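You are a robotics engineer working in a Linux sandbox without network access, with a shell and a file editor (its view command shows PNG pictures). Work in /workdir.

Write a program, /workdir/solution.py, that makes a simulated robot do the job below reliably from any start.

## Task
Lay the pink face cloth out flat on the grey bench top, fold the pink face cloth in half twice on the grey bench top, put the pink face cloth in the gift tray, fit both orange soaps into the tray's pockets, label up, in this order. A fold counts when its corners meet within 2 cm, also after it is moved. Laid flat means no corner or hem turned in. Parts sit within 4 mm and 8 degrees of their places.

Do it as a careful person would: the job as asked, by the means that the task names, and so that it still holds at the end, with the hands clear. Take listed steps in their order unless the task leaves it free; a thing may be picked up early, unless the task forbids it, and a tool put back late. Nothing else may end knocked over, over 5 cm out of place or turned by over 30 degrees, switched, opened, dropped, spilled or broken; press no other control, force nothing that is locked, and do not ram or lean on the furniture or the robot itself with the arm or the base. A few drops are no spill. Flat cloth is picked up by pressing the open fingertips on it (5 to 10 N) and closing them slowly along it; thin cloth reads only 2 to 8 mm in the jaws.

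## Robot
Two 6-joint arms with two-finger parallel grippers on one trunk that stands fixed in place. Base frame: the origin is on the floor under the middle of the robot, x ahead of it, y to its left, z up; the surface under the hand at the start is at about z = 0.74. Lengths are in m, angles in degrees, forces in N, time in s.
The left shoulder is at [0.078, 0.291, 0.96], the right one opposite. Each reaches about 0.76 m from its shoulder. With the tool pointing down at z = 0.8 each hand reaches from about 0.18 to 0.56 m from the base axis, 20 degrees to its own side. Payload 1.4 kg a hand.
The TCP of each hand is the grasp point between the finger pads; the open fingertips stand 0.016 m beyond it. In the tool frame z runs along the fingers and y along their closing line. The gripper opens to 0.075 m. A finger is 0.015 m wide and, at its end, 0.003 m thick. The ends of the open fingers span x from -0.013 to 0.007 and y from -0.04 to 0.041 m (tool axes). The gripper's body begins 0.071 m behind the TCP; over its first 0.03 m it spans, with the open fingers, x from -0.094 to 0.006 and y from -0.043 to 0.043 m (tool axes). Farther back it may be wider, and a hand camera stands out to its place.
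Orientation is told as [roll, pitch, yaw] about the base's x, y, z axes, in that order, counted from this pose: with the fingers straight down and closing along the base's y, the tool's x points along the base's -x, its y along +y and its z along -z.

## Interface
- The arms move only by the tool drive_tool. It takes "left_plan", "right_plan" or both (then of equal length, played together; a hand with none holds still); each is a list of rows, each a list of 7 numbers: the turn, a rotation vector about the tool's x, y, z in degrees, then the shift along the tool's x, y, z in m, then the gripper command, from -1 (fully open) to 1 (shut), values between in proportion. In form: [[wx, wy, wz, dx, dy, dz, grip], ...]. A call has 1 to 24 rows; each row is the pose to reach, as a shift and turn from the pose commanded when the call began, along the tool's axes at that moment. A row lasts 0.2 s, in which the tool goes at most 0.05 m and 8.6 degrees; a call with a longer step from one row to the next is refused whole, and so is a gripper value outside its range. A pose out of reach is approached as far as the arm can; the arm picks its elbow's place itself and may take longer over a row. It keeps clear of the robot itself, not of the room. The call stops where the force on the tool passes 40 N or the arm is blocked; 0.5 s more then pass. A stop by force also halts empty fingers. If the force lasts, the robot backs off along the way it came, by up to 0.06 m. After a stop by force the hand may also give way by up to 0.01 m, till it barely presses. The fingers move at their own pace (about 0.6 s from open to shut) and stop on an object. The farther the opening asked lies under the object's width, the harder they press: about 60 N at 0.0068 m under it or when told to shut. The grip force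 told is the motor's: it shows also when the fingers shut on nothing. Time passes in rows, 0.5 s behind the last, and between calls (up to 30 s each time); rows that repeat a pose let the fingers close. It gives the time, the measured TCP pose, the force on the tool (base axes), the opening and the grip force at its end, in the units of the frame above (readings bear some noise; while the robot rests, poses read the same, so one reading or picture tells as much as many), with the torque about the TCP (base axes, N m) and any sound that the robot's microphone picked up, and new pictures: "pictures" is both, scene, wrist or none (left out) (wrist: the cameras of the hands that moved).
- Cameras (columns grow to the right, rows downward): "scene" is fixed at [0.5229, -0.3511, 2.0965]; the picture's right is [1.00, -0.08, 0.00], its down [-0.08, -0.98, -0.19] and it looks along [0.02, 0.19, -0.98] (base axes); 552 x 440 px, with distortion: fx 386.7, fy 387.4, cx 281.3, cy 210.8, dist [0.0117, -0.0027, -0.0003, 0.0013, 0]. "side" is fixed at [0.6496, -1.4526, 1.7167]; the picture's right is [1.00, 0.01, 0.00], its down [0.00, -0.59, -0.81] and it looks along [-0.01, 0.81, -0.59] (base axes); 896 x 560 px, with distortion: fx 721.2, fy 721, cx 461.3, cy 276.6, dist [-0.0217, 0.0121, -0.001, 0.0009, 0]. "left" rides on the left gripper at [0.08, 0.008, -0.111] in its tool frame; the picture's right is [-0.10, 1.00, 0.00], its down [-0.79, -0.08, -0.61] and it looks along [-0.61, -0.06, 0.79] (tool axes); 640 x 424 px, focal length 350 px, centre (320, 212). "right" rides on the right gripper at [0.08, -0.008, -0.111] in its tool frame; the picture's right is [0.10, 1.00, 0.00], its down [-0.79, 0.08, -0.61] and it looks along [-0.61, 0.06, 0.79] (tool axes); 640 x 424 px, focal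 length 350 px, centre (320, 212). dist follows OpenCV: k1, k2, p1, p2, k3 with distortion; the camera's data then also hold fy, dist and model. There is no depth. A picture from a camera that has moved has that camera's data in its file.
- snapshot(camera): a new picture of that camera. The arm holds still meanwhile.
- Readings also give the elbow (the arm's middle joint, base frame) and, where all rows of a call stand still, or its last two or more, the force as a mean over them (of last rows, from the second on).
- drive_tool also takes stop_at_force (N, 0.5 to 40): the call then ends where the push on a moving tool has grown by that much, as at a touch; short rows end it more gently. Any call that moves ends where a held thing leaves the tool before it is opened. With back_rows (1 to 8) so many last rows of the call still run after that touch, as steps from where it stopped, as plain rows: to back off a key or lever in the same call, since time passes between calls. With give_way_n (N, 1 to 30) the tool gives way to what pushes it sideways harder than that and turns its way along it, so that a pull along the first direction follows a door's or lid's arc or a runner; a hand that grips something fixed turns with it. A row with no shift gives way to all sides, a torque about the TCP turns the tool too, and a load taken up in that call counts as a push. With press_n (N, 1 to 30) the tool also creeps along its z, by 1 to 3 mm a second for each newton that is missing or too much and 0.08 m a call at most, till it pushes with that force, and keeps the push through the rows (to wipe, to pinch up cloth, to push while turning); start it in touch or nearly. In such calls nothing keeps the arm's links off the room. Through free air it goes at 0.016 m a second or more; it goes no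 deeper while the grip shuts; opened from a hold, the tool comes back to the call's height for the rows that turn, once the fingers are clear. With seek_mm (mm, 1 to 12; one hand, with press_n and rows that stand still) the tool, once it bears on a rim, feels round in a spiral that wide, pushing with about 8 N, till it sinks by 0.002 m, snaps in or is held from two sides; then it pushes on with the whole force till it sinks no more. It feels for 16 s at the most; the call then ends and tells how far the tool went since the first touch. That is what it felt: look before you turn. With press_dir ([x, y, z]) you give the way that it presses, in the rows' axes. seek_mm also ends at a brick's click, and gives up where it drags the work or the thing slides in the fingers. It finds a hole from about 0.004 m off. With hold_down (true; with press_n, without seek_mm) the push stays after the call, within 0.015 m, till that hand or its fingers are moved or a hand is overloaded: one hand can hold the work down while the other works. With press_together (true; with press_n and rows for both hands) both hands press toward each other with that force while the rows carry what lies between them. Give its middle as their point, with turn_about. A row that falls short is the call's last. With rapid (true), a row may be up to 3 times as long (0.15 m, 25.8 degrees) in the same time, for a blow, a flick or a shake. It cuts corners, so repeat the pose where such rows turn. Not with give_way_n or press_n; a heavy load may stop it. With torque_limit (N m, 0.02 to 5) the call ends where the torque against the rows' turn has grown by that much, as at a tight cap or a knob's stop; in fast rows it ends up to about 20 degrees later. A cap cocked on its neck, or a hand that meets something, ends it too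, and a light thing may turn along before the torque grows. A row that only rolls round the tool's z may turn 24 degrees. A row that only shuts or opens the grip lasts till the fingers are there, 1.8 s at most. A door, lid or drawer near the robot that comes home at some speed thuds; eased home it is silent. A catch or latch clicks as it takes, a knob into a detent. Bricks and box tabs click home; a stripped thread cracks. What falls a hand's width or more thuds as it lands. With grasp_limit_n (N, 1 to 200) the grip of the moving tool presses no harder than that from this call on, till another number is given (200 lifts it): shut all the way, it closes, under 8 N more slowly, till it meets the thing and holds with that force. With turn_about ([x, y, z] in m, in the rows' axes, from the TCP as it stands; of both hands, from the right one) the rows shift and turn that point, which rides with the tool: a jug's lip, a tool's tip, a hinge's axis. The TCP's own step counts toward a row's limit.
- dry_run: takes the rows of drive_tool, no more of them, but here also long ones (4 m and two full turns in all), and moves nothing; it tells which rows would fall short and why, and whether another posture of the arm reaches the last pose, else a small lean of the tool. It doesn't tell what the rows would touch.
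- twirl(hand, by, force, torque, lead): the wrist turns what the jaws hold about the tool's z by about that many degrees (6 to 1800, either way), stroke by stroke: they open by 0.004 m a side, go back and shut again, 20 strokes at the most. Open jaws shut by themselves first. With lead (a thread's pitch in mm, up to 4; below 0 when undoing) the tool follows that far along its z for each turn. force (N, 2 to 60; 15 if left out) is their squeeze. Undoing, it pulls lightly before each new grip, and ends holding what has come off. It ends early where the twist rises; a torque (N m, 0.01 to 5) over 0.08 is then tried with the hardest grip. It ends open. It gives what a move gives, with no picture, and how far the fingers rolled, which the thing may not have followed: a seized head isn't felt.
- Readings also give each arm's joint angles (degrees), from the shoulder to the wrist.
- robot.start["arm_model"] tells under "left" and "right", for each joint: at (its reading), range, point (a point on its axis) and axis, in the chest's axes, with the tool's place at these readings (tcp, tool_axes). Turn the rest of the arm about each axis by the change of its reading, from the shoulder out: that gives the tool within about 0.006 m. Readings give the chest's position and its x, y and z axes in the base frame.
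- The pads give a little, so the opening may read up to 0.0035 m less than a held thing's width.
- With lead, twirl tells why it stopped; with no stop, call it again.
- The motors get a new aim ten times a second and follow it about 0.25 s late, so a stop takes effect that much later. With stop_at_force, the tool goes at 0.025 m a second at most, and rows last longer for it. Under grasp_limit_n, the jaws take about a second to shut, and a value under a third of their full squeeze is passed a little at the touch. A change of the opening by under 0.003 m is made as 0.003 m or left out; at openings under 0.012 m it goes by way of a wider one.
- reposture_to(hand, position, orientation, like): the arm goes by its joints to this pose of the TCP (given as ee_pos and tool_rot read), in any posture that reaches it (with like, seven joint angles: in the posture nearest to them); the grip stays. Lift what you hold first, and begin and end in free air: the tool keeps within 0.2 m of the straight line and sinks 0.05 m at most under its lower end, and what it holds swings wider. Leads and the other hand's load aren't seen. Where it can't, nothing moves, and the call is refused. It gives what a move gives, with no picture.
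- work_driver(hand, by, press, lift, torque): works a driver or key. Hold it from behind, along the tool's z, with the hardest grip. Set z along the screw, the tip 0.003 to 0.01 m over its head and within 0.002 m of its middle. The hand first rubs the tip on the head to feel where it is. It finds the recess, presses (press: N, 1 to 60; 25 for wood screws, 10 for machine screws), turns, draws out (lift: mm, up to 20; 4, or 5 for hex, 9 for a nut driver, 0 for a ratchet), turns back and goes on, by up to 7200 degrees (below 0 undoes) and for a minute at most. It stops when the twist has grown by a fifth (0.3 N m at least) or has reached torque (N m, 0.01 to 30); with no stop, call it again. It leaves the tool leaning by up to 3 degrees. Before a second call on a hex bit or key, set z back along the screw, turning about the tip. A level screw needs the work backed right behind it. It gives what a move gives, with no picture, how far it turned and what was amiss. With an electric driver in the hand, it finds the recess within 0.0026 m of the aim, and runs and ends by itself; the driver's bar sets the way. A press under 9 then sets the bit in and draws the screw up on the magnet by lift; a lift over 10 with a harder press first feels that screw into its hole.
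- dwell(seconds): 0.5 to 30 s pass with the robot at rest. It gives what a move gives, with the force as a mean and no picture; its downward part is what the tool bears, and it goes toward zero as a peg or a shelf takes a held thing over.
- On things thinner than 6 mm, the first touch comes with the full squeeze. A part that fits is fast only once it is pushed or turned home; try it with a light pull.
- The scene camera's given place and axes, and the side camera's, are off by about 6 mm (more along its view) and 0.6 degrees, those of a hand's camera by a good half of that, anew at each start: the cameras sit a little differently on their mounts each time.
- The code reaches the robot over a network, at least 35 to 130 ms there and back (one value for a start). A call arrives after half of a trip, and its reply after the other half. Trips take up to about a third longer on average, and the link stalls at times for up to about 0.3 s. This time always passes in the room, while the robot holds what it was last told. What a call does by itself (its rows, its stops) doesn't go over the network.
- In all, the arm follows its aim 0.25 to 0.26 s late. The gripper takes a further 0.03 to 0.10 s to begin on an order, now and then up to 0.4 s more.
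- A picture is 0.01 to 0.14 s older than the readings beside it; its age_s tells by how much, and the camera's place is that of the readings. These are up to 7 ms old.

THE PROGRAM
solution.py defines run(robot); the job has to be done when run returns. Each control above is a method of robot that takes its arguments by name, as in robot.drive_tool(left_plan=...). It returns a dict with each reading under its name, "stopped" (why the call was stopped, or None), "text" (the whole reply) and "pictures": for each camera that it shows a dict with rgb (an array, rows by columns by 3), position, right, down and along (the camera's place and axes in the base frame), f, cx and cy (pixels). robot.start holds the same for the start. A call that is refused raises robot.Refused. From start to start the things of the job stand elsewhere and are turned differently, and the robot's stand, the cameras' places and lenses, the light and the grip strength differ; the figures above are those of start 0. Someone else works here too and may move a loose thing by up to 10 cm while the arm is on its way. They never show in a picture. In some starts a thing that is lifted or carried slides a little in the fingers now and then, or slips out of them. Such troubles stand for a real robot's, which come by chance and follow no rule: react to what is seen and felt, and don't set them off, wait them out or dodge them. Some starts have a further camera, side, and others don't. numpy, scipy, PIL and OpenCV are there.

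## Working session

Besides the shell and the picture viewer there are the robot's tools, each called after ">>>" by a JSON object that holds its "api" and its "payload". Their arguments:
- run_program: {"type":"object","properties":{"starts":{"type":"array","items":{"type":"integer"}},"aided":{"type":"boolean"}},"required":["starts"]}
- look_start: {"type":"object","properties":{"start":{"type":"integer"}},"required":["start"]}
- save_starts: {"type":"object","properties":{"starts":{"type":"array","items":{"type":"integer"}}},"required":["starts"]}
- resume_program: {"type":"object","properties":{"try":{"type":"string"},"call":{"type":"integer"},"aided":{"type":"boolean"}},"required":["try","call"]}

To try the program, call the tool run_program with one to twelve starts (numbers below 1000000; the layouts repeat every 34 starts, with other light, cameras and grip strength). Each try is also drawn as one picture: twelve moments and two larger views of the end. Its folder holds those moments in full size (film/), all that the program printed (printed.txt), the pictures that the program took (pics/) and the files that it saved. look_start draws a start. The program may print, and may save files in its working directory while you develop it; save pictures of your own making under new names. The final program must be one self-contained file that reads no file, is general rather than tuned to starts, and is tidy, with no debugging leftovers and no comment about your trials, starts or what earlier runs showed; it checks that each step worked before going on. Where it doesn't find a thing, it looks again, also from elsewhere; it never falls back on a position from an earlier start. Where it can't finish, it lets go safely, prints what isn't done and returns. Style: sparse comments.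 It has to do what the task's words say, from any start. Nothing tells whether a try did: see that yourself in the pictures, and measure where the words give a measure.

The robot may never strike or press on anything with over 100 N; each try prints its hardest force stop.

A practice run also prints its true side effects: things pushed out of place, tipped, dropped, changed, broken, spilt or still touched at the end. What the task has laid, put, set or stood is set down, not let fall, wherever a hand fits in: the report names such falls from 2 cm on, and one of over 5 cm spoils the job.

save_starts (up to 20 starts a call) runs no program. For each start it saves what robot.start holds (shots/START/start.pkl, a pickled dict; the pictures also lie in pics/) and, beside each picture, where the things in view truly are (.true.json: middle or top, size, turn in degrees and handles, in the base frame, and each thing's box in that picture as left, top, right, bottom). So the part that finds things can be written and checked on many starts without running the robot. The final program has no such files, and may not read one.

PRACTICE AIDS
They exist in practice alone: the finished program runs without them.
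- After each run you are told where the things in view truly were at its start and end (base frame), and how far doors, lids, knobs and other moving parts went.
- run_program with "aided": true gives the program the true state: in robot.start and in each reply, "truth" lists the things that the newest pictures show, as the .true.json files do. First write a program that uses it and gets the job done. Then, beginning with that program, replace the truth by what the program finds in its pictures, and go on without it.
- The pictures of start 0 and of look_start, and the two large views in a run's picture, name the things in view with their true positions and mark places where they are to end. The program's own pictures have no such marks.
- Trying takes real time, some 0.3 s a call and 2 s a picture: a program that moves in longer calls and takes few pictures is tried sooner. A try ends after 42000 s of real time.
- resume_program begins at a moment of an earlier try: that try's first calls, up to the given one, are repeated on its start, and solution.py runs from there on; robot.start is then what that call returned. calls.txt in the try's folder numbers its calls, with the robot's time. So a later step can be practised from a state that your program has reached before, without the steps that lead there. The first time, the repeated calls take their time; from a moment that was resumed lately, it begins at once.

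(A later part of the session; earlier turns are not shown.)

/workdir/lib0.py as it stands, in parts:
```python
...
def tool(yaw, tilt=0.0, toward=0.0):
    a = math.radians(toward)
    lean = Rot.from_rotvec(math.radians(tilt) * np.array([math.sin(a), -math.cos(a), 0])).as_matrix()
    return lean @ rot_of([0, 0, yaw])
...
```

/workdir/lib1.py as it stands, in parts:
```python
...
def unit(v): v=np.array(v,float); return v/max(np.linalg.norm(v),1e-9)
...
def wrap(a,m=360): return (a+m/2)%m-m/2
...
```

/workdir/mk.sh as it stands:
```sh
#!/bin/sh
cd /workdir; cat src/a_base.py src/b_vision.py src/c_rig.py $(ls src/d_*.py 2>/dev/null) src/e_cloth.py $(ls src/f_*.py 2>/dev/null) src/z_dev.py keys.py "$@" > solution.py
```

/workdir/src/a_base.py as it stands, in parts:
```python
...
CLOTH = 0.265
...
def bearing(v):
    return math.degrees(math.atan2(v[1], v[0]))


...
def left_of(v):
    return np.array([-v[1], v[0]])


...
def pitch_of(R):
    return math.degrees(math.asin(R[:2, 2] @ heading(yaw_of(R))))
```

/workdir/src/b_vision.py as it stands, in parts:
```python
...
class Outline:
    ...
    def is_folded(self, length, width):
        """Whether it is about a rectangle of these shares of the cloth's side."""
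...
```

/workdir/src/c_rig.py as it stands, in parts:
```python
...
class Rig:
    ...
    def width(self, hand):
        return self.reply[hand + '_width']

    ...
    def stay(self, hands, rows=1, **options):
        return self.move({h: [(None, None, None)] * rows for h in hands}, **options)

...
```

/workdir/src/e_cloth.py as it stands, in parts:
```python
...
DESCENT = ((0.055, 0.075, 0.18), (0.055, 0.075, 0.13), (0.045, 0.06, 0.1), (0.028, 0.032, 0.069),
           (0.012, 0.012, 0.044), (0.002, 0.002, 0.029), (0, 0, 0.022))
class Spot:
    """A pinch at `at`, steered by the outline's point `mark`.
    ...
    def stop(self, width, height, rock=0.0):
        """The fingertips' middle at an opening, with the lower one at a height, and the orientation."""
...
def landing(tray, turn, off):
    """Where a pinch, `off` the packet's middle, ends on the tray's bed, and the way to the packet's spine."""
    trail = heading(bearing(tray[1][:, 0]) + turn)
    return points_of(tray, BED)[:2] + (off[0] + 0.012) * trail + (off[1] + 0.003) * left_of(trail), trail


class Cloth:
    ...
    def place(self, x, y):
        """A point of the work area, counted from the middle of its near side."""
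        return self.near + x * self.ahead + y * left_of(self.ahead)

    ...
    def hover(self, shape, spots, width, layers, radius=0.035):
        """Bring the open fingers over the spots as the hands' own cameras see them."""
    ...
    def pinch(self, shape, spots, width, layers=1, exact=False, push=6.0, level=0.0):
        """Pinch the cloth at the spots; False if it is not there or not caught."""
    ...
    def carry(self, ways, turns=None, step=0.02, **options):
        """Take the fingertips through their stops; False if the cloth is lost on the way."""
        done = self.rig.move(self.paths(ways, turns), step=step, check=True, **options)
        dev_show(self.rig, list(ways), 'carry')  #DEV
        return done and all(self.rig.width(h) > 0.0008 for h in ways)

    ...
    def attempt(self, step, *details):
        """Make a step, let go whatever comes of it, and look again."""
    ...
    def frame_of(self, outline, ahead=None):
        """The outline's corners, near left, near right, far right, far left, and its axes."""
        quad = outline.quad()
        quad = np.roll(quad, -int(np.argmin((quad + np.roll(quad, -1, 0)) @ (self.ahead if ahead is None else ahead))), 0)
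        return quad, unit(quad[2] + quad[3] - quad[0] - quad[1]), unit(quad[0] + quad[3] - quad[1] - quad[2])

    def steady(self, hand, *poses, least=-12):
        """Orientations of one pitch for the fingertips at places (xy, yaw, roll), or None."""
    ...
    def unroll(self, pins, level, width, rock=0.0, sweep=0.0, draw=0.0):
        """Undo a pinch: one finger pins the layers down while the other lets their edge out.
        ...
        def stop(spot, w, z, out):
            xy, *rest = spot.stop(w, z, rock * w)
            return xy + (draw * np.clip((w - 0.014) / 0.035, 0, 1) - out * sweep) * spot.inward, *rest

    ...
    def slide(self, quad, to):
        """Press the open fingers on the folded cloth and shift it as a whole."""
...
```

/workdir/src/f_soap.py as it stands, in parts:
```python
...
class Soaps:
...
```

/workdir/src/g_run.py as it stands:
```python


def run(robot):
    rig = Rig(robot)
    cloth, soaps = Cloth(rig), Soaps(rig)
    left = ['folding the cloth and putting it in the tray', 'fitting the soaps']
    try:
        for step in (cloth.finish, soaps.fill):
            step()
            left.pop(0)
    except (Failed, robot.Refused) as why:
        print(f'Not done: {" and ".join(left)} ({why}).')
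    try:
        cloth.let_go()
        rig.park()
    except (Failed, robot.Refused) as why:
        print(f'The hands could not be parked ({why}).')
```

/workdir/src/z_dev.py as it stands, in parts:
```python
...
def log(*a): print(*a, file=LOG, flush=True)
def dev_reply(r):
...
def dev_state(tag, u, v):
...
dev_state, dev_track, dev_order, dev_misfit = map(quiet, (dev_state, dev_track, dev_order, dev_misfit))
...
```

View /workdir/v/m0.png

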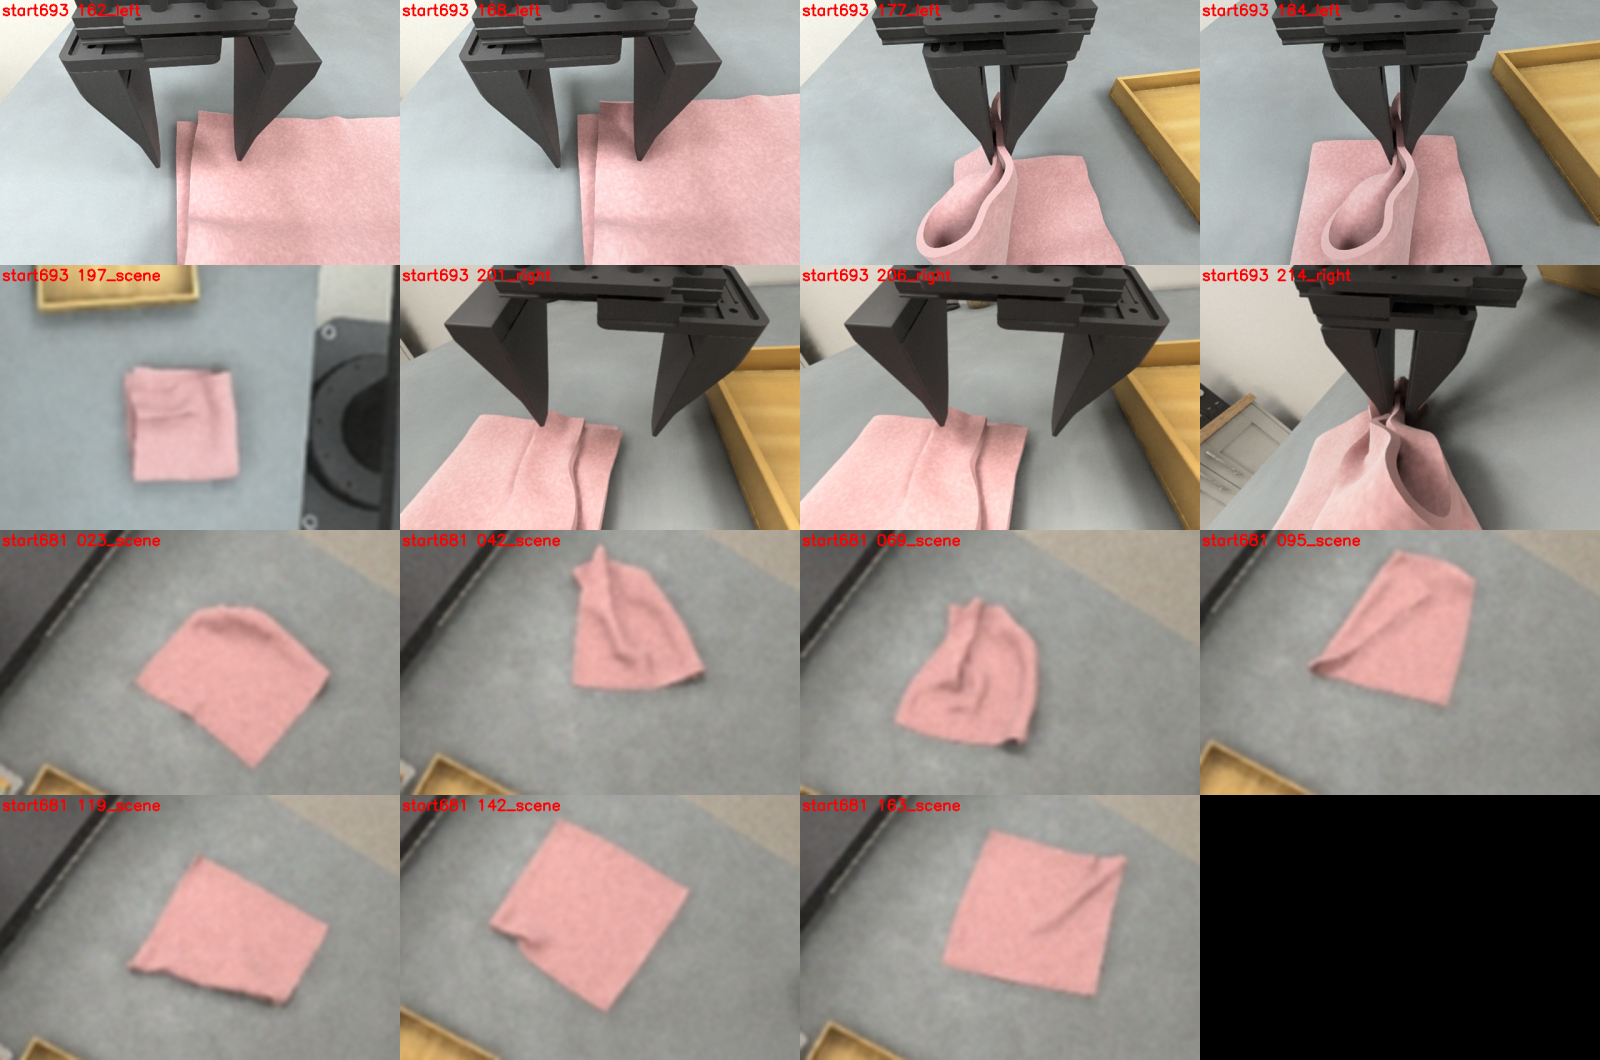

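```bash
cd /workdir && tail -22 src/x24.py | cut -c1-260; echo ------; cat src/x30.py | cut -c1-260 | head -110
```

```text
def trial(self, outline, hand, edge, inward, yaw, bite, out, step, land, low=0.004):
    rig=self.rig; quad,u,v=self.frame_of(outline); at=edge+bite*inward; k=np.sign(left_of(heading(yaw))@inward)
    turns=self.steady(hand,(at,yaw,0),(at-0.03*inward,yaw,8*k),(at,yaw,out*k),least=0); log('  pitch', round(math.degrees(math.asin(-turns[0][2, 0]))))
    VAR['most']=math.sin(math.radians(out))
    spot=Spot(at,edge,turns[0],inward,step); spot.radius=0.05
    if self.pinch(quad,{hand:spot},min(bite+0.026,SPAN),4,True,push=VAR['push3']):
        R=spot.stop(0,0)[3]
        def go(stops,tag): self.carry({hand:[(spot.at+x*inward,z) for x,z in stops]},{hand:R},0.014,hold=1,pictures='wrist'); dev_state(tag,u,v)
        rig.stay([hand], pictures='wrist'); dev_state('held',u,v)
        go([(0.01,0.04),(0.035,0.08)],'lift'); go([(0.06,0.11),(0.06,0.15)],'up'); dev_side(rig)
        for s in land: go([s],'down')
        dev_show(rig,hand,'low')
        pin=Spot(spot.at+land[-1][0]*inward,None,spot.R,inward,step); pin.trim=spot.trim
        self.unroll({hand:pin},low,bite+0.016,lambda w:0.0,VAR['unpush'])
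    self.let_go([hand],0.05); o=self.look(); dev_state('stow',u,v); return o
def main(robot):
    dev_reply(robot.start); defaults(); VAR['chunks']=1
    rig=Rig(robot); dev_resync(rig); job=Cloth(rig)
    o=job.look(); q,u,v=job.frame_of(o)
    oc=np.array(TRUTH['pink face cloth']['own_corners']); A,B,C,D=np.argsort(oc[:,2]); VAR['pairs']=dict(left=(C,D),right=(B,A)); VAR['order']=[C,B,A,D]; dev_state('fold2',u,v)
    trial(job,o,'left',q[3]+0.05*unit(q[0]-q[3]),-v,bearing(u),0.04,45,0.012,[(0.075,0.115),(0.05,0.09),(0.025,0.06),(0.005,0.035),(-0.005,0.016)])
------
STARTS=[4,29,2,10,19,5,38,63,36,44,53,39]
MID=[(0.06,0.15),(0.055,0.105),(0.035,0.068),(0.014,0.042),(0.003,0.028),(0,0.022)]
DMID=[(0.11,0.19),(0.1,0.14),(0.065,0.1),(0.035,0.066),(0.015,0.04),(0.004,0.026),(0,0.021)]
DTAUT=[(0.125,0.19),(0.12,0.14),(0.095,0.095),(0.065,0.06),(0.04,0.036),(0.018,0.023),(0,0.02)]
KINDS=dict(
  Em=dict(kind='E',s3=0.045,bite=0.044,path=MID),
  Ec=dict(kind='E',s3=0.026,bite=0.046,path=MID),
  Dm=dict(kind='D',bite=0.054,path=DMID),
  Dt=dict(kind='D',bite=0.054,path=DTAUT),
  R=dict(kind='R',bite=0.064,path=[(0.1,0.18),(0.095,0.125),(0.065,0.088),(0.038,0.056),(0.015,0.032),(0,0.018)]))
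def defaults():
    VAR.update(cap=330, attempts=6, soap_attempts=4)
def peek(rig,tag,u,v,hands=()):
    dev_reply(rig.robot.snapshot(camera='left')); dev_state(tag,u,v)
def trial(self, outline, K, to_tray):
    rig, hand, kind, bite = self.rig, 'right', K['kind'], K['bite']
    quad,u,v=self.frame_of(outline,self.spine); corner,mid=quad[1],quad.mean(0)
    if kind=='E': inward=u; at=corner+K['s3']*unit(quad[0]-corner)+bite*u; mark=corner+min(0.03,K['s3']*0.7)*v; bias=0.01
    else: inward=unit(u+v); at=corner+bite*inward; mark=corner; bias=0.012*(kind=='D')
    def landing(bed,turn,at):
        Q=rz(math.radians(bed[1]+turn-bearing(u)))
        return bed[0]+Q[:2,:2]@(at-mid+bias*inward), Q
    bed_of=lambda tray:(points_of(tray,BED)[:2],bearing(tray[1][:,0]))
    bed=bed_of(self.tray) if to_tray else (np.array([0.35,self.near[1]-0.09]),90)
    plans=[]
    for turn in (0,90,180,270) if to_tray else (0,):
        end,Q=landing(bed,turn,at); trail=Q[:2,:2]@inward; azimuth=bearing(end-base_of(hand)[:2])
        for yaw in ([bearing(inward),bearing(inward)+180] if kind=='R' else [bearing(inward)-90]):
            final=yaw+bearing(Q[:,0])
            if abs(wrap(final-azimuth))>100: continue
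            if kind=='R': poses=[(at,yaw,0)]; more=[(end,final,0)]
            else: poses=[(at-0.025*inward,yaw,8),(at,yaw,40)]; more=[(end,final,35),(end+K['path'][0][0]*trail,final,40),(end-0.025*trail,final,10)]
            both=self.steady(hand,*poses,*more,least=-12 if kind=='R' else -4); turns=both or self.steady(hand,*poses,least=-4)
            if turns:
                pitch=pitch_of(turns[0])
                if kind!='E' and not self.steady(hand,*poses,least=-4) is None and abs(pitch_of(self.steady(hand,*poses,least=-4)[0]))>(8 if VAR.get('slides',0)<2 else 30): continue
                plans.append((abs(pitch)+50*(not both)+0.2*abs(wrap(final-yaw))+15*(kind=='R' and abs(wrap(yaw-bearing(inward)))>90),tool(yaw,pitch),turn))
    log('  plans',[(round(c),round(yaw_of(R)),round(pitch_of(R)),t) for c,R,t in plans])
    if not plans:
        VAR['slid']=True; VAR['slides']=VAR.get('slides',0)+1
        return self.slide(quad,np.array([0.345,self.near[1]-0.09]))
    _,R,turn=min(plans,key=lambda p:p[0]); level=BED_LEVEL*to_tray
    spot=Spot(at,mid,R) if kind=='R' else Spot(at,mark,R,inward,0.012)
    seen=None
    if to_tray:
        end,Q=landing(bed,turn,at); Rq=Q@(R if kind=='R' else Spot(at,None,R,inward,0.008).stop(0,0)[3])
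        rig.travel({hand:self.paths({hand:[(end+0.02*Q[:2,:2]@inward,0.1,None,Rq)]})[hand][0][:2]},0.06,hold=1,pictures='wrist')
        shift,view=np.r_[self.shift[hand],0],rig.hand_view(hand); view.hide_pink()
        seen=sight_tray(view,(self.tray[0]+shift,self.tray[1]))
        log('  tray',None if seen is None else (seen[0]-self.tray[0]-shift)*1000); DBG.clear()
    rig.travel({'left':leaning('left',(0.42,self.near[1]+0.15),0.05,tool(-90,35))})
    def go(xy,R,stops,**o): return self.carry({hand:[(xy,*s) for s in stops]},{hand:R},o.pop('step',0.01),**o)
    if kind=='R':
        if not self.hover(outline.points,{hand:spot},SPAN,4,0.06): return log('NOTE no hover')
        go(at,R,[(0.014,)]); go(at,R,[(0.012,)],push=9.0,hold=2)
        go(at,R,[(0.012,w) for w in np.linspace(SPAN,0.012,15)],push=9.0,hold=3,pictures='wrist',grasp_limit_n=20)
        self.floor[hand]=0
    else:
        if not self.pinch(quad,{hand:spot},min(bite+0.018,0.073),4,True,8.0): return log('NOTE no pinch')
        rig.stay([hand],pictures='wrist')
    peek(rig,'held',u,v)
    if rig.width(hand)<0.006:
        log('NOTE thin',rig.width(hand))
        return None if kind=='R' else self.unroll({hand:spot},0.013,bite+0.012)
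    if seen is not None: bed=bed_of((seen[0]-np.r_[self.shift[hand],0],seen[1]))
    xy,Q=landing(bed,turn,spot.at); trail=Q[:2,:2]@inward; u2,v2=Q[:2,:2]@u,Q[:2,:2]@v
    end=Spot(xy,None,Q@R) if kind=='R' else Spot(xy,None,Q@R,trail,0.008,spot.trim)
    def down(*stops,**o):
        return self.carry({hand:[(xy+x*trail,self.floor[hand]+level+z,None,end.stop(0,0,0.004*(z>0.03))[3]) for x,z in stops]},**o)
    path=K['path']; top=path[0][1]; k=top/0.15
    ok=self.carry({hand:[(spot.at+x*k*inward,z) for x,z in ((0.005,0.045),(0.025,0.095*k),(0.03,top))]},{hand:spot.stop(0,0)[3]})
    ok=ok and down(path[0],step=0.025,hold=1,pictures='wrist'); peek(rig,'over',u2,v2)
    ok=ok and down(*path[1:4],step=0.012,pictures='wrist'); peek(rig,'mid',u2,v2)
    ok=ok and down(*path[4:],step=0.01,hold=1,pictures='wrist'); peek(rig,'down',u2,v2)
    self.spine=u2
    if not ok: log('NOTE lost')
    elif kind=='R':
        z=0.012+level
        go(xy,end.R,[(z,)],push=5.0,hold=1)
        go(xy,end.R,[(z,w) for w in np.linspace(rig.width(hand),SPAN,12)],push=5.0,hold=2,pictures='wrist',grasp_limit_n=200)
        go(xy,end.R,[(z+0.018,),(0.07,)],hold=1,pictures='wrist'); peek(rig,'free',u2,v2)
        go(xy,end.R,[(0.07,0.014)],hold=2); go(xy,end.R,[(z+0.004,)]); go(xy,end.R,[(z,)],push=4.0,hold=1)
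        go(xy,end.R,[(z,w) for w in np.linspace(0.014,SPAN,8)],push=4.0,hold=2)
        go(xy,end.R,[(z+0.018,),(0.07,)],hold=1,pictures='wrist'); peek(rig,'free2',u2,v2)
    else:
        self.unroll({hand:end},0.013+level,min(bite+0.012,0.07))
        rig.stay([hand],pictures='wrist'); peek(rig,'free',u2,v2)
def run(robot):
    try: main(robot)
    except Exception: log('  | EXC',traceback.format_exc()[-600:])
def main(robot):
    dev_reply(robot.start); n=which(robot); i=STARTS.index(n) if n in STARTS else 0; defaults()
    rig=Rig(robot); job=Cloth(rig); order=['Dm','Ec','R','Dt','Em']
    o=job.fold(job.look()); k=i
    for _ in range(7):
        last=NOW[0]>262 or _==6; name=order[k%5]
        if NOW[0]>305: break
        log('STOW',name,'tray' if last else 'bench'); VAR['slid']=False
        o=job.attempt(trial,job,o,KINDS[name],last)
        dev_state('slid' if VAR['slid'] else 'stow',job.spine,left_of(job.spine))
        if VAR['slid']: continue
        if last: dev_tray(job,o); break
        k+=1+(i//5==1)+2*(i//5==2)
        if not o.is_folded(0.5,0.5): log('NOTE unfolded'); break
    rig.park()
```

```bash
cd /workdir && grep -l SLIDE runs/0[3-6]*/log.txt | head -30 | while read f; do echo "== $f"; grep -E "^ST (fold2|stow|slid)|^SLIDE" $f | grep -B1 -A1 SLIDE | cut -c1-130 | head -8; done | head -70
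```

```text
== runs/044_start10/log.txt
ST fold2 B[-6, -2] C[-14, -4] D[-1, 2] max=15 z [3, 8, 18, 22] A [42, -465] top 44 t=184
SLIDE [0.398 0.096] [0.345 0.074]
ST slid B[-6, -3] C[-14, -4] D[0, 2] max=15 z [3, 8, 18, 22] A [22, -420] top 43 t=201
== runs/044_start19/log.txt
ST stow B[11, 9] C[-13, 1] D[-1, -2] max=25 z [3, 8, 5, 17] A [30, -439] top 34 t=223
SLIDE [0.358 0.072] [0.345 0.06 ]
ST slid B[12, 8] C[-12, 1] D[1, -1] max=25 z [3, 8, 5, 17] A [27, -435] top 33 t=239
SLIDE [0.354 0.07 ] [0.345 0.06 ]
ST slid B[11, 8] C[-14, 2] D[-1, 0] max=26 z [3, 8, 4, 18] A [23, -431] top 33 t=257
== runs/044_start36/log.txt
ST fold2 B[-6, -11] C[-12, -10] D[3, 5] max=21 z [3, 8, 25, 25] A [48, -456] top 50 t=196
SLIDE [0.419 0.096] [0.345 0.06 ]
ST slid B[-6, -11] C[-12, -9] D[4, 6] max=22 z [3, 8, 23, 23] A [14, -390] top 47 t=215
== runs/044_start4/log.txt
ST fold2 B[-7, -3] C[-8, -3] D[4, -1] max=12 z [3, 8, 23, 25] A [27, -462] top 47 t=148
SLIDE [0.403 0.085] [0.345 0.06 ]
ST slid B[-6, -4] C[-8, -3] D[4, 0] max=12 z [3, 8, 23, 23] A [6, -417] top 44 t=165
== runs/044_start44/log.txt
ST stow B[-9, 1] C[-4, -6] D[13, -7] max=23 z [3, 6, 14, 23] A [21, -423] top 37 t=267
SLIDE [0.362 0.072] [0.345 0.06 ]
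ST slid B[-9, 1] C[-3, -6] D[14, -5] max=24 z [3, 7, 14, 23] A [21, -420] top 36 t=285
SLIDE [0.359 0.072] [0.345 0.06 ]
ST slid B[-9, 1] C[-4, -6] D[14, -4] max=24 z [3, 7, 14, 23] A [16, -414] top 37 t=300
== runs/044_start5/log.txt
ST fold2 B[3, -16] C[0, -17] D[21, -3] max=25 z [3, 4, 13, 24] A [36, -471] top 43 t=185
SLIDE [0.418 0.096] [0.345 0.06 ]
ST slid B[3, -16] C[-1, -17] D[21, -3] max=26 z [3, 4, 13, 23] A [-4, -406] top 41 t=208
SLIDE [0.352 0.055] [0.345 0.06 ]
ST slid B[3, -16] C[0, -17] D[22, -2] max=27 z [3, 4, 13, 23] A [-3, -405] top 41 t=227
== runs/044_start53/log.txt
ST fold2 B[-6, 1] C[-13, 3] D[1, -1] max=15 z [3, 9, 24, 24] A [33, -454] top 39 t=176
SLIDE [0.398 0.078] [0.345 0.06 ]
ST slid B[-6, 2] C[-13, 4] D[1, 0] max=15 z [3, 9, 23, 23] A [20, -415] top 38 t=194
== runs/044_start63/log.txt
ST fold2 B[-4, -14] C[-8, -10] D[6, 0] max=17 z [3, 7, 24, 22] A [36, -465] top 48 t=154
SLIDE [0.392 0.085] [0.345 0.06 ]
ST slid B[-4, -14] C[-8, -10] D[6, 0] max=17 z [3, 7, 23, 21] A [17, -432] top 45 t=171
== runs/046_start104/log.txt
ST stow B[-11, -3] C[-9, -1] D[5, 0] max=16 z [8, 10, 18, 29] A [-149, -654] top 47 t=237
SLIDE [ 0.565 -0.208] [ 0.587 -0.232] 12.01753406122944
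== runs/046_start106/log.txt
ST stow B[-16, -11] C[-13, -12] D[-1, -11] max=19 z [8, 8, 28, 27] A [-404, -474] top 47 t=221
SLIDE [ 0.476 -0.3  ] [ 0.513 -0.323] 1.480311273675568
== runs/046_start107/log.txt
ST stow B[-7, -6] C[-6, -15] D[11, -30] max=32 z [8, 8, 13, 26] A [-41, -625] top 47 t=246
SLIDE [ 0.564 -0.188] [ 0.578 -0.216] 11.436136498223647
== runs/046_start108/log.txt
ST stow B[-1, -3] C[0, -4] D[14, -13] max=19 z [8, 13, 28, 30] A [-332, -503] top 47 t=207
SLIDE [ 0.492 -0.142] [ 0.541 -0.167] 14.800084546021907
== runs/046_start110/log.txt
ST stow B[2, -3] C[0, 2] D[17, -9] max=20 z [8, 13, 22, 25] A [-246, -614] top 47 t=217
SLIDE [ 0.446 -0.353] [ 0.477 -0.383] 1.9093030439404686
== runs/046_start112/log.txt
ST stow B[-8, 5] C[-9, 6] D[7, -6] max=20 z [8, 12, 27, 32] A [242, -640] top 49 t=245
SLIDE [ 0.628 -0.22 ] [ 0.626 -0.265] -3.6246995674021036
== runs/046_start113/log.txt
ST stow B[-3, -1] C[-8, 8] D[5, 1] max=16 z [8, 12, 35, 38] A [-477, -447] top 49 t=191
SLIDE [ 0.482 -0.31 ] [ 0.517 -0.31 ] 17.145595764005634
== runs/046_start115/log.txt
ST stow B[-11, 8] C[-16, 8] D[21, -10] max=41 z [8, 11, 36, 33] A [-280, -548] top 51 t=228
SLIDE [ 0.523 -0.151] [ 0.554 -0.18 ] 12.716788527957277
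== runs/046_start121/log.txt
ST stow B[-9, 7] C[7, 3] D[9, 4] max=18 z [8, 20, 26, 31] A [-156, -605] top 54 t=231
SLIDE [ 0.49  -0.273] [ 0.504 -0.304] 17.11909837585631
== runs/046_start122/log.txt
ST stow B[0, -5] C[-2, 1] D[13, -7] max=17 z [8, 12, 31, 34] A [-376, -490] top 50 t=204
SLIDE [ 0.462 -0.261] [ 0.499 -0.284] 6.785937289644323
== runs/046_start123/log.txt
ST stow B[6, -14] C[6, -17] D[10, -7] max=18 z [8, 12, 24, 34] A [-174, -601] top 52 t=231
```

```bash
cd /workdir && sed -i 's/(off\[0\] + 0.012) \* trail/off[0] * trail/' src/e_cloth.py && cat > src/x42.py <<'E'
def turn(self, outline):
    log('TURN')
    hand = 'right'; quad, u, v = self.frame_of(outline, self.spine)
    at, to = quad.mean(0), self.place(0.09, -0.07)
    turns = self.steady(hand, (at, bearing(u), 0), (to, bearing(self.ahead), 0))
    R = {hand: turns[0]}
    if (self.hover(quad, {hand: Spot(at, at, turns[0])}, 0.06, 4, 0.07)
            and self.carry({hand: [(at, 0.012)]}, R, 0.01)
            and self.carry({hand: [(at, 0.009)]}, R, push=5.0, hold=1)):
        p = pitch_of(turns[0])
        self.carry({hand: [(at + f * (to - at), 0.009, None, tool(bearing(u) + f * wrap(bearing(self.ahead) - bearing(u)), p)) for f in np.arange(1, 19) / 18]}, None, 0.01, push=5.0, hold=1)
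        self.spine = self.ahead
def cycle(self, outline, V):
    log('STOW'); log('VARIANT', V)
    rig, hand, bite = self.rig, 'right', V['bite']
    quad, u, v = self.frame_of(outline, self.spine)
    at = quad[1] + V['inset'] * unit(quad[2] - quad[1]) + bite * v
    w = left_of(self.ahead); home = self.place(0.02 + V['inset'], -0.138 + bite); yaw = bearing(v) - 90
    turns = self.steady(hand, (at - 0.025 * v, yaw, 8), (at, yaw, 40), (home + 0.06 * w + 0.075 * self.ahead, 0, 40), (home, 0, 35), (home - 0.025 * w, 0, 10), least=VAR['least'])
    if not turns: return self.slide(quad, self.place(0.08, -0.06))
    R = tool(yaw, pitch_of(turns[0])); log('  plans', [(0, round(pitch_of(R)), 0)])
    spot = Spot(at, quad[1] + 0.02 * u, R, v, V.get('step', 0.012))
    if not self.pinch(quad, {hand: spot}, min(bite + 0.018, 0.074), 4, True, 8.0): return
    rig.stay([hand], pictures='wrist'); dev_state('held', u, v)
    if rig.width(hand) < 0.005:
        log('NOTE thin', rig.width(hand)); return self.unroll({hand: spot}, 0.013, bite + 0.012)
    end = Spot(home, None, tool(0, pitch_of(R)), w, 0.008, spot.trim)
    def down(*stops, **options):
        return self.carry({hand: [(end.at + x * w - y * left_of(w), self.floor[hand] + z, None, end.stop(0, 0, 0.004 * (z > 0.03))[3]) for x, y, z in stops]}, **options)
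    self.carry({hand: [(spot.at + x * v, z) for x, z in ((0.005, 0.045), (0.025, 0.095), (0.03, 0.18))]}, {hand: spot.stop(0, 0)[3]})
    D = [(x, y * V.get('k', 1), z) for x, y, z in DESCENT]
    down(D[0], step=0.025, hold=1)
    down(*D[1:5], step=0.012)
    down(*D[5:], step=0.01, hold=1, pictures='wrist'); dev_state('down', self.ahead, w)
    self.unroll({hand: end}, V.get('level', 0.013), min(bite + 0.012, 0.074), draw=V.get('draw', 0.0))
    rig.stay([hand], pictures='wrist')
    self.spine = self.ahead
real_run=run
def run(robot):
    dev_reply(robot.start); VAR['cap']=CAP
    key=int(abs(robot.start['pictures']['scene']['position'][0])*1e4)
    VAR['least']=(6,12,16)[key//7%3]
    Soaps.fill=lambda self:None
    def put_in(self, outline):
        if not outline.is_folded(0.5,0.5): return outline
        VAR['cap']=1e9
        outline = self.attempt(turn, self, outline)
        _, u, v = self.frame_of(outline, self.spine); log('  turned', round(bearing(u)), outline.centre)
        dev_state('fold2', u, v)
        for i in range(N):
            if not 0.2 < outline.area / CLOTH ** 2 < 0.34 or NOW[0] > 400: break
            k=(i+key)%len(VARIANTS)
            outline = self.attempt(cycle, self, outline, dict(VARIANTS[k],k0=k))
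            _, u, v = self.frame_of(outline, self.spine)
            dev_state('stow', u, v); log('BED area', round(outline.area / CLOTH ** 2, 3), round(bearing(u)), outline.centre)
        raise TimeoutError
    Cloth.put_in=put_in
    try: real_run(robot)
    except TimeoutError: pass
    except Exception: log('  | EXC',traceback.format_exc()[-600:])
    log('END',NOW[0])
CAP=240; N=5
VARIANTS=[dict(inset=0.03,bite=0.05), dict(inset=0.04,bite=0.05,k=0.8), dict(inset=0.034,bite=0.042,k=0.9)]
E
sed -i "s/re.search(r\"'k': (\\\\d+)\",l)/re.search(r\"'k0?': (\\\\d+)[,}]\",l)/" cy.py; grep -n "re.search(r\"" cy.py
./mk.sh src/g_run.py src/x42.py; W=0.0104 SEQ="[0,1,2,3,4,4,4,4]" python3 fake.py 4; grep EXC -A12 log.txt; sed -n '/^TURN/,$p' log.txt | head -40 | cut -c1-150
```

```text
8:        if l.startswith('VARIANT'): c=dict(k=int(re.search(r"'k0?': (\d+)[,}]",l)[1]))
4 442.99999999999915
TURN
  sight right [-11. -30.] [14. 28.] 0.99
  sight right [0. 1.] [ 3. -2.] 0.99
  carry   t=196 r p=[0.403 0.078 0.745] e=[-0.4 -0.6 -1.4] rot=[  0. -22.  90.] F=[ 0. -1. -1.] w=0.06 ff=0
  carry   t=197 r p=[0.391 0.065 0.723] e=[-11.5 -13.8 -20.9] rot=[  3. -19.  89.] F=[ 0. -1. -1.] w=0.06 ff=0
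  carry   t=201 r p=[0.385 0.067 0.724] e=[-11.9 -11.9 -19.8] rot=[ -3. -19.   1.] F=[ 0. -1. -1.] w=0.06 ff=0
LOOK t=209/5 area=0.27 angles=[96, 93, 92, 89] open=0.48 top=0.793 oc=[[0.624, 0.242, 0.742], [0.502, 0.247, 0.746], [0.527, 0.112, 0.743], [0.686, 0.
  turned 1 [0.4   0.086]
ST fold2 B[-159, -6] C[-183, 129] D[-61, 124] max=225 z [3, 3, 6, 2] A [687, 117] top 53 t=209
STOW
VARIANT {'inset': 0.04, 'bite': 0.05, 'k': 0.8, 'k0': 1}
  plans [(0, 12, 0)]
  sight right [0. 1.] [ 3. -1.] 1.0
  sight right [0. 0.] [3. 0.] 1.0
  touch   t=220 r p=[0.361 0.019 0.731] e=[ -9.5 -12.3 -14.7] rot=[ 14. -10.  -3.] F=[ 0. -1. -1.] w=0.06799875 ff=0
NOTE level right -14.9 -20.0
  sight right [0. 0.] [3. 0.] 1.0
  sight right [0. 0.] [3. 0.] 1.0
  touch   t=227 r p=[0.361 0.019 0.731] e=[ -9.5 -12.3 -14.7] rot=[ 14. -10.  -3.] F=[ 0. -1. -1.] w=0.06799875 ff=0
NOTE level right -14.9 -20.0
  sight right [0. 0.] [3. 0.] 1.0
  sight right [0. 0.] [3. 0.] 1.0
  touch   t=234 r p=[0.361 0.019 0.731] e=[ -9.5 -12.3 -14.7] rot=[ 14. -10.  -3.] F=[ 0. -1. -1.] w=0.06799875 ff=0
  touch   t=237 r p=[0.362 0.023 0.727] e=[ -8.1  -9.6 -13.4] rot=[  4. -10.  -1.] F=[ 0. -1. -1.] w=0.06799875 ff=0
  sight right [12.  1.] [3. 0.] 1.0
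  gauge r in=-11.0 side=8.4 level=-8.0
NOTE again
  touch   t=242 r p=[0.369 0.032 0.726] e=[ -8.1  -9.7 -14. ] rot=[  4. -10.  -1.] F=[ 0. -1. -1.] w=0.06799875 ff=0
  sight right [ 5. -9.] [10.  9.] 0.99
  gauge r in=-1.1 side=8.5 level=-8.7
  LEVEL r layers=4 bench=-32.4 step=5.0 trim=-3.4
  pinch   t=246 r p=[0.346 0.028 0.698] e=[-22.1 -29.1 -36.1] rot=[29. -6. -7.] F=[ 0. -1. -1.] w=0.0104 ff=50
ST held B[-159, -6] C[-183, 129] D[-61, 124] max=225 z [3, 3, 6, 2] A [687, 117] top 53 t=247
  carry   t=250 r p=[0.368 0.088 0.914] e=[0.1 0.3 1.4] rot=[ 37. -10.  -7.] F=[ 0. -1. -1.] w=0.0104 ff=50
  carry   t=252 r p=[0.437 0.107 0.897] e=[ 0.2 -0.1 -0.7] rot=[ 37. -10.  -7.] F=[ 0. -1. -1.] w=0.0104 ff=50
  carry   t=255 r p=[0.386 0.064 0.762] e=[-0.1 -0.3  0.1] rot=[ 37. -10.  -7.] F=[ 0. -1. -1.] w=0.0104 ff=50
  carry   t=257 r p=[0.376 0.054 0.74 ] e=[-0.7 -0.5 -1.3] rot=[ 27. -11.  -5.] F=[ 0. -1. -1.] w=0.0104 ff=50
ST down B[-159, -6] C[-184, 129] D[-62, 124] max=225 z [3, 3, 6, 2] A [686, 118] top 53 t=257
  carry   t=259 r p=[0.376 0.03  0.735] e=[-0.2 -0.1 -0.6] rot=[  4. -12.  -1.] F=[ 0. -1. -1.] w=0.06199875 ff=0
  carry   t=261 r p=[0.377 0.03  0.784] e=[0.4 0.5 1.3] rot=[  4. -12.  -1.] F=[ 0. -1. -1.] w=0.06199875 ff=0
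```

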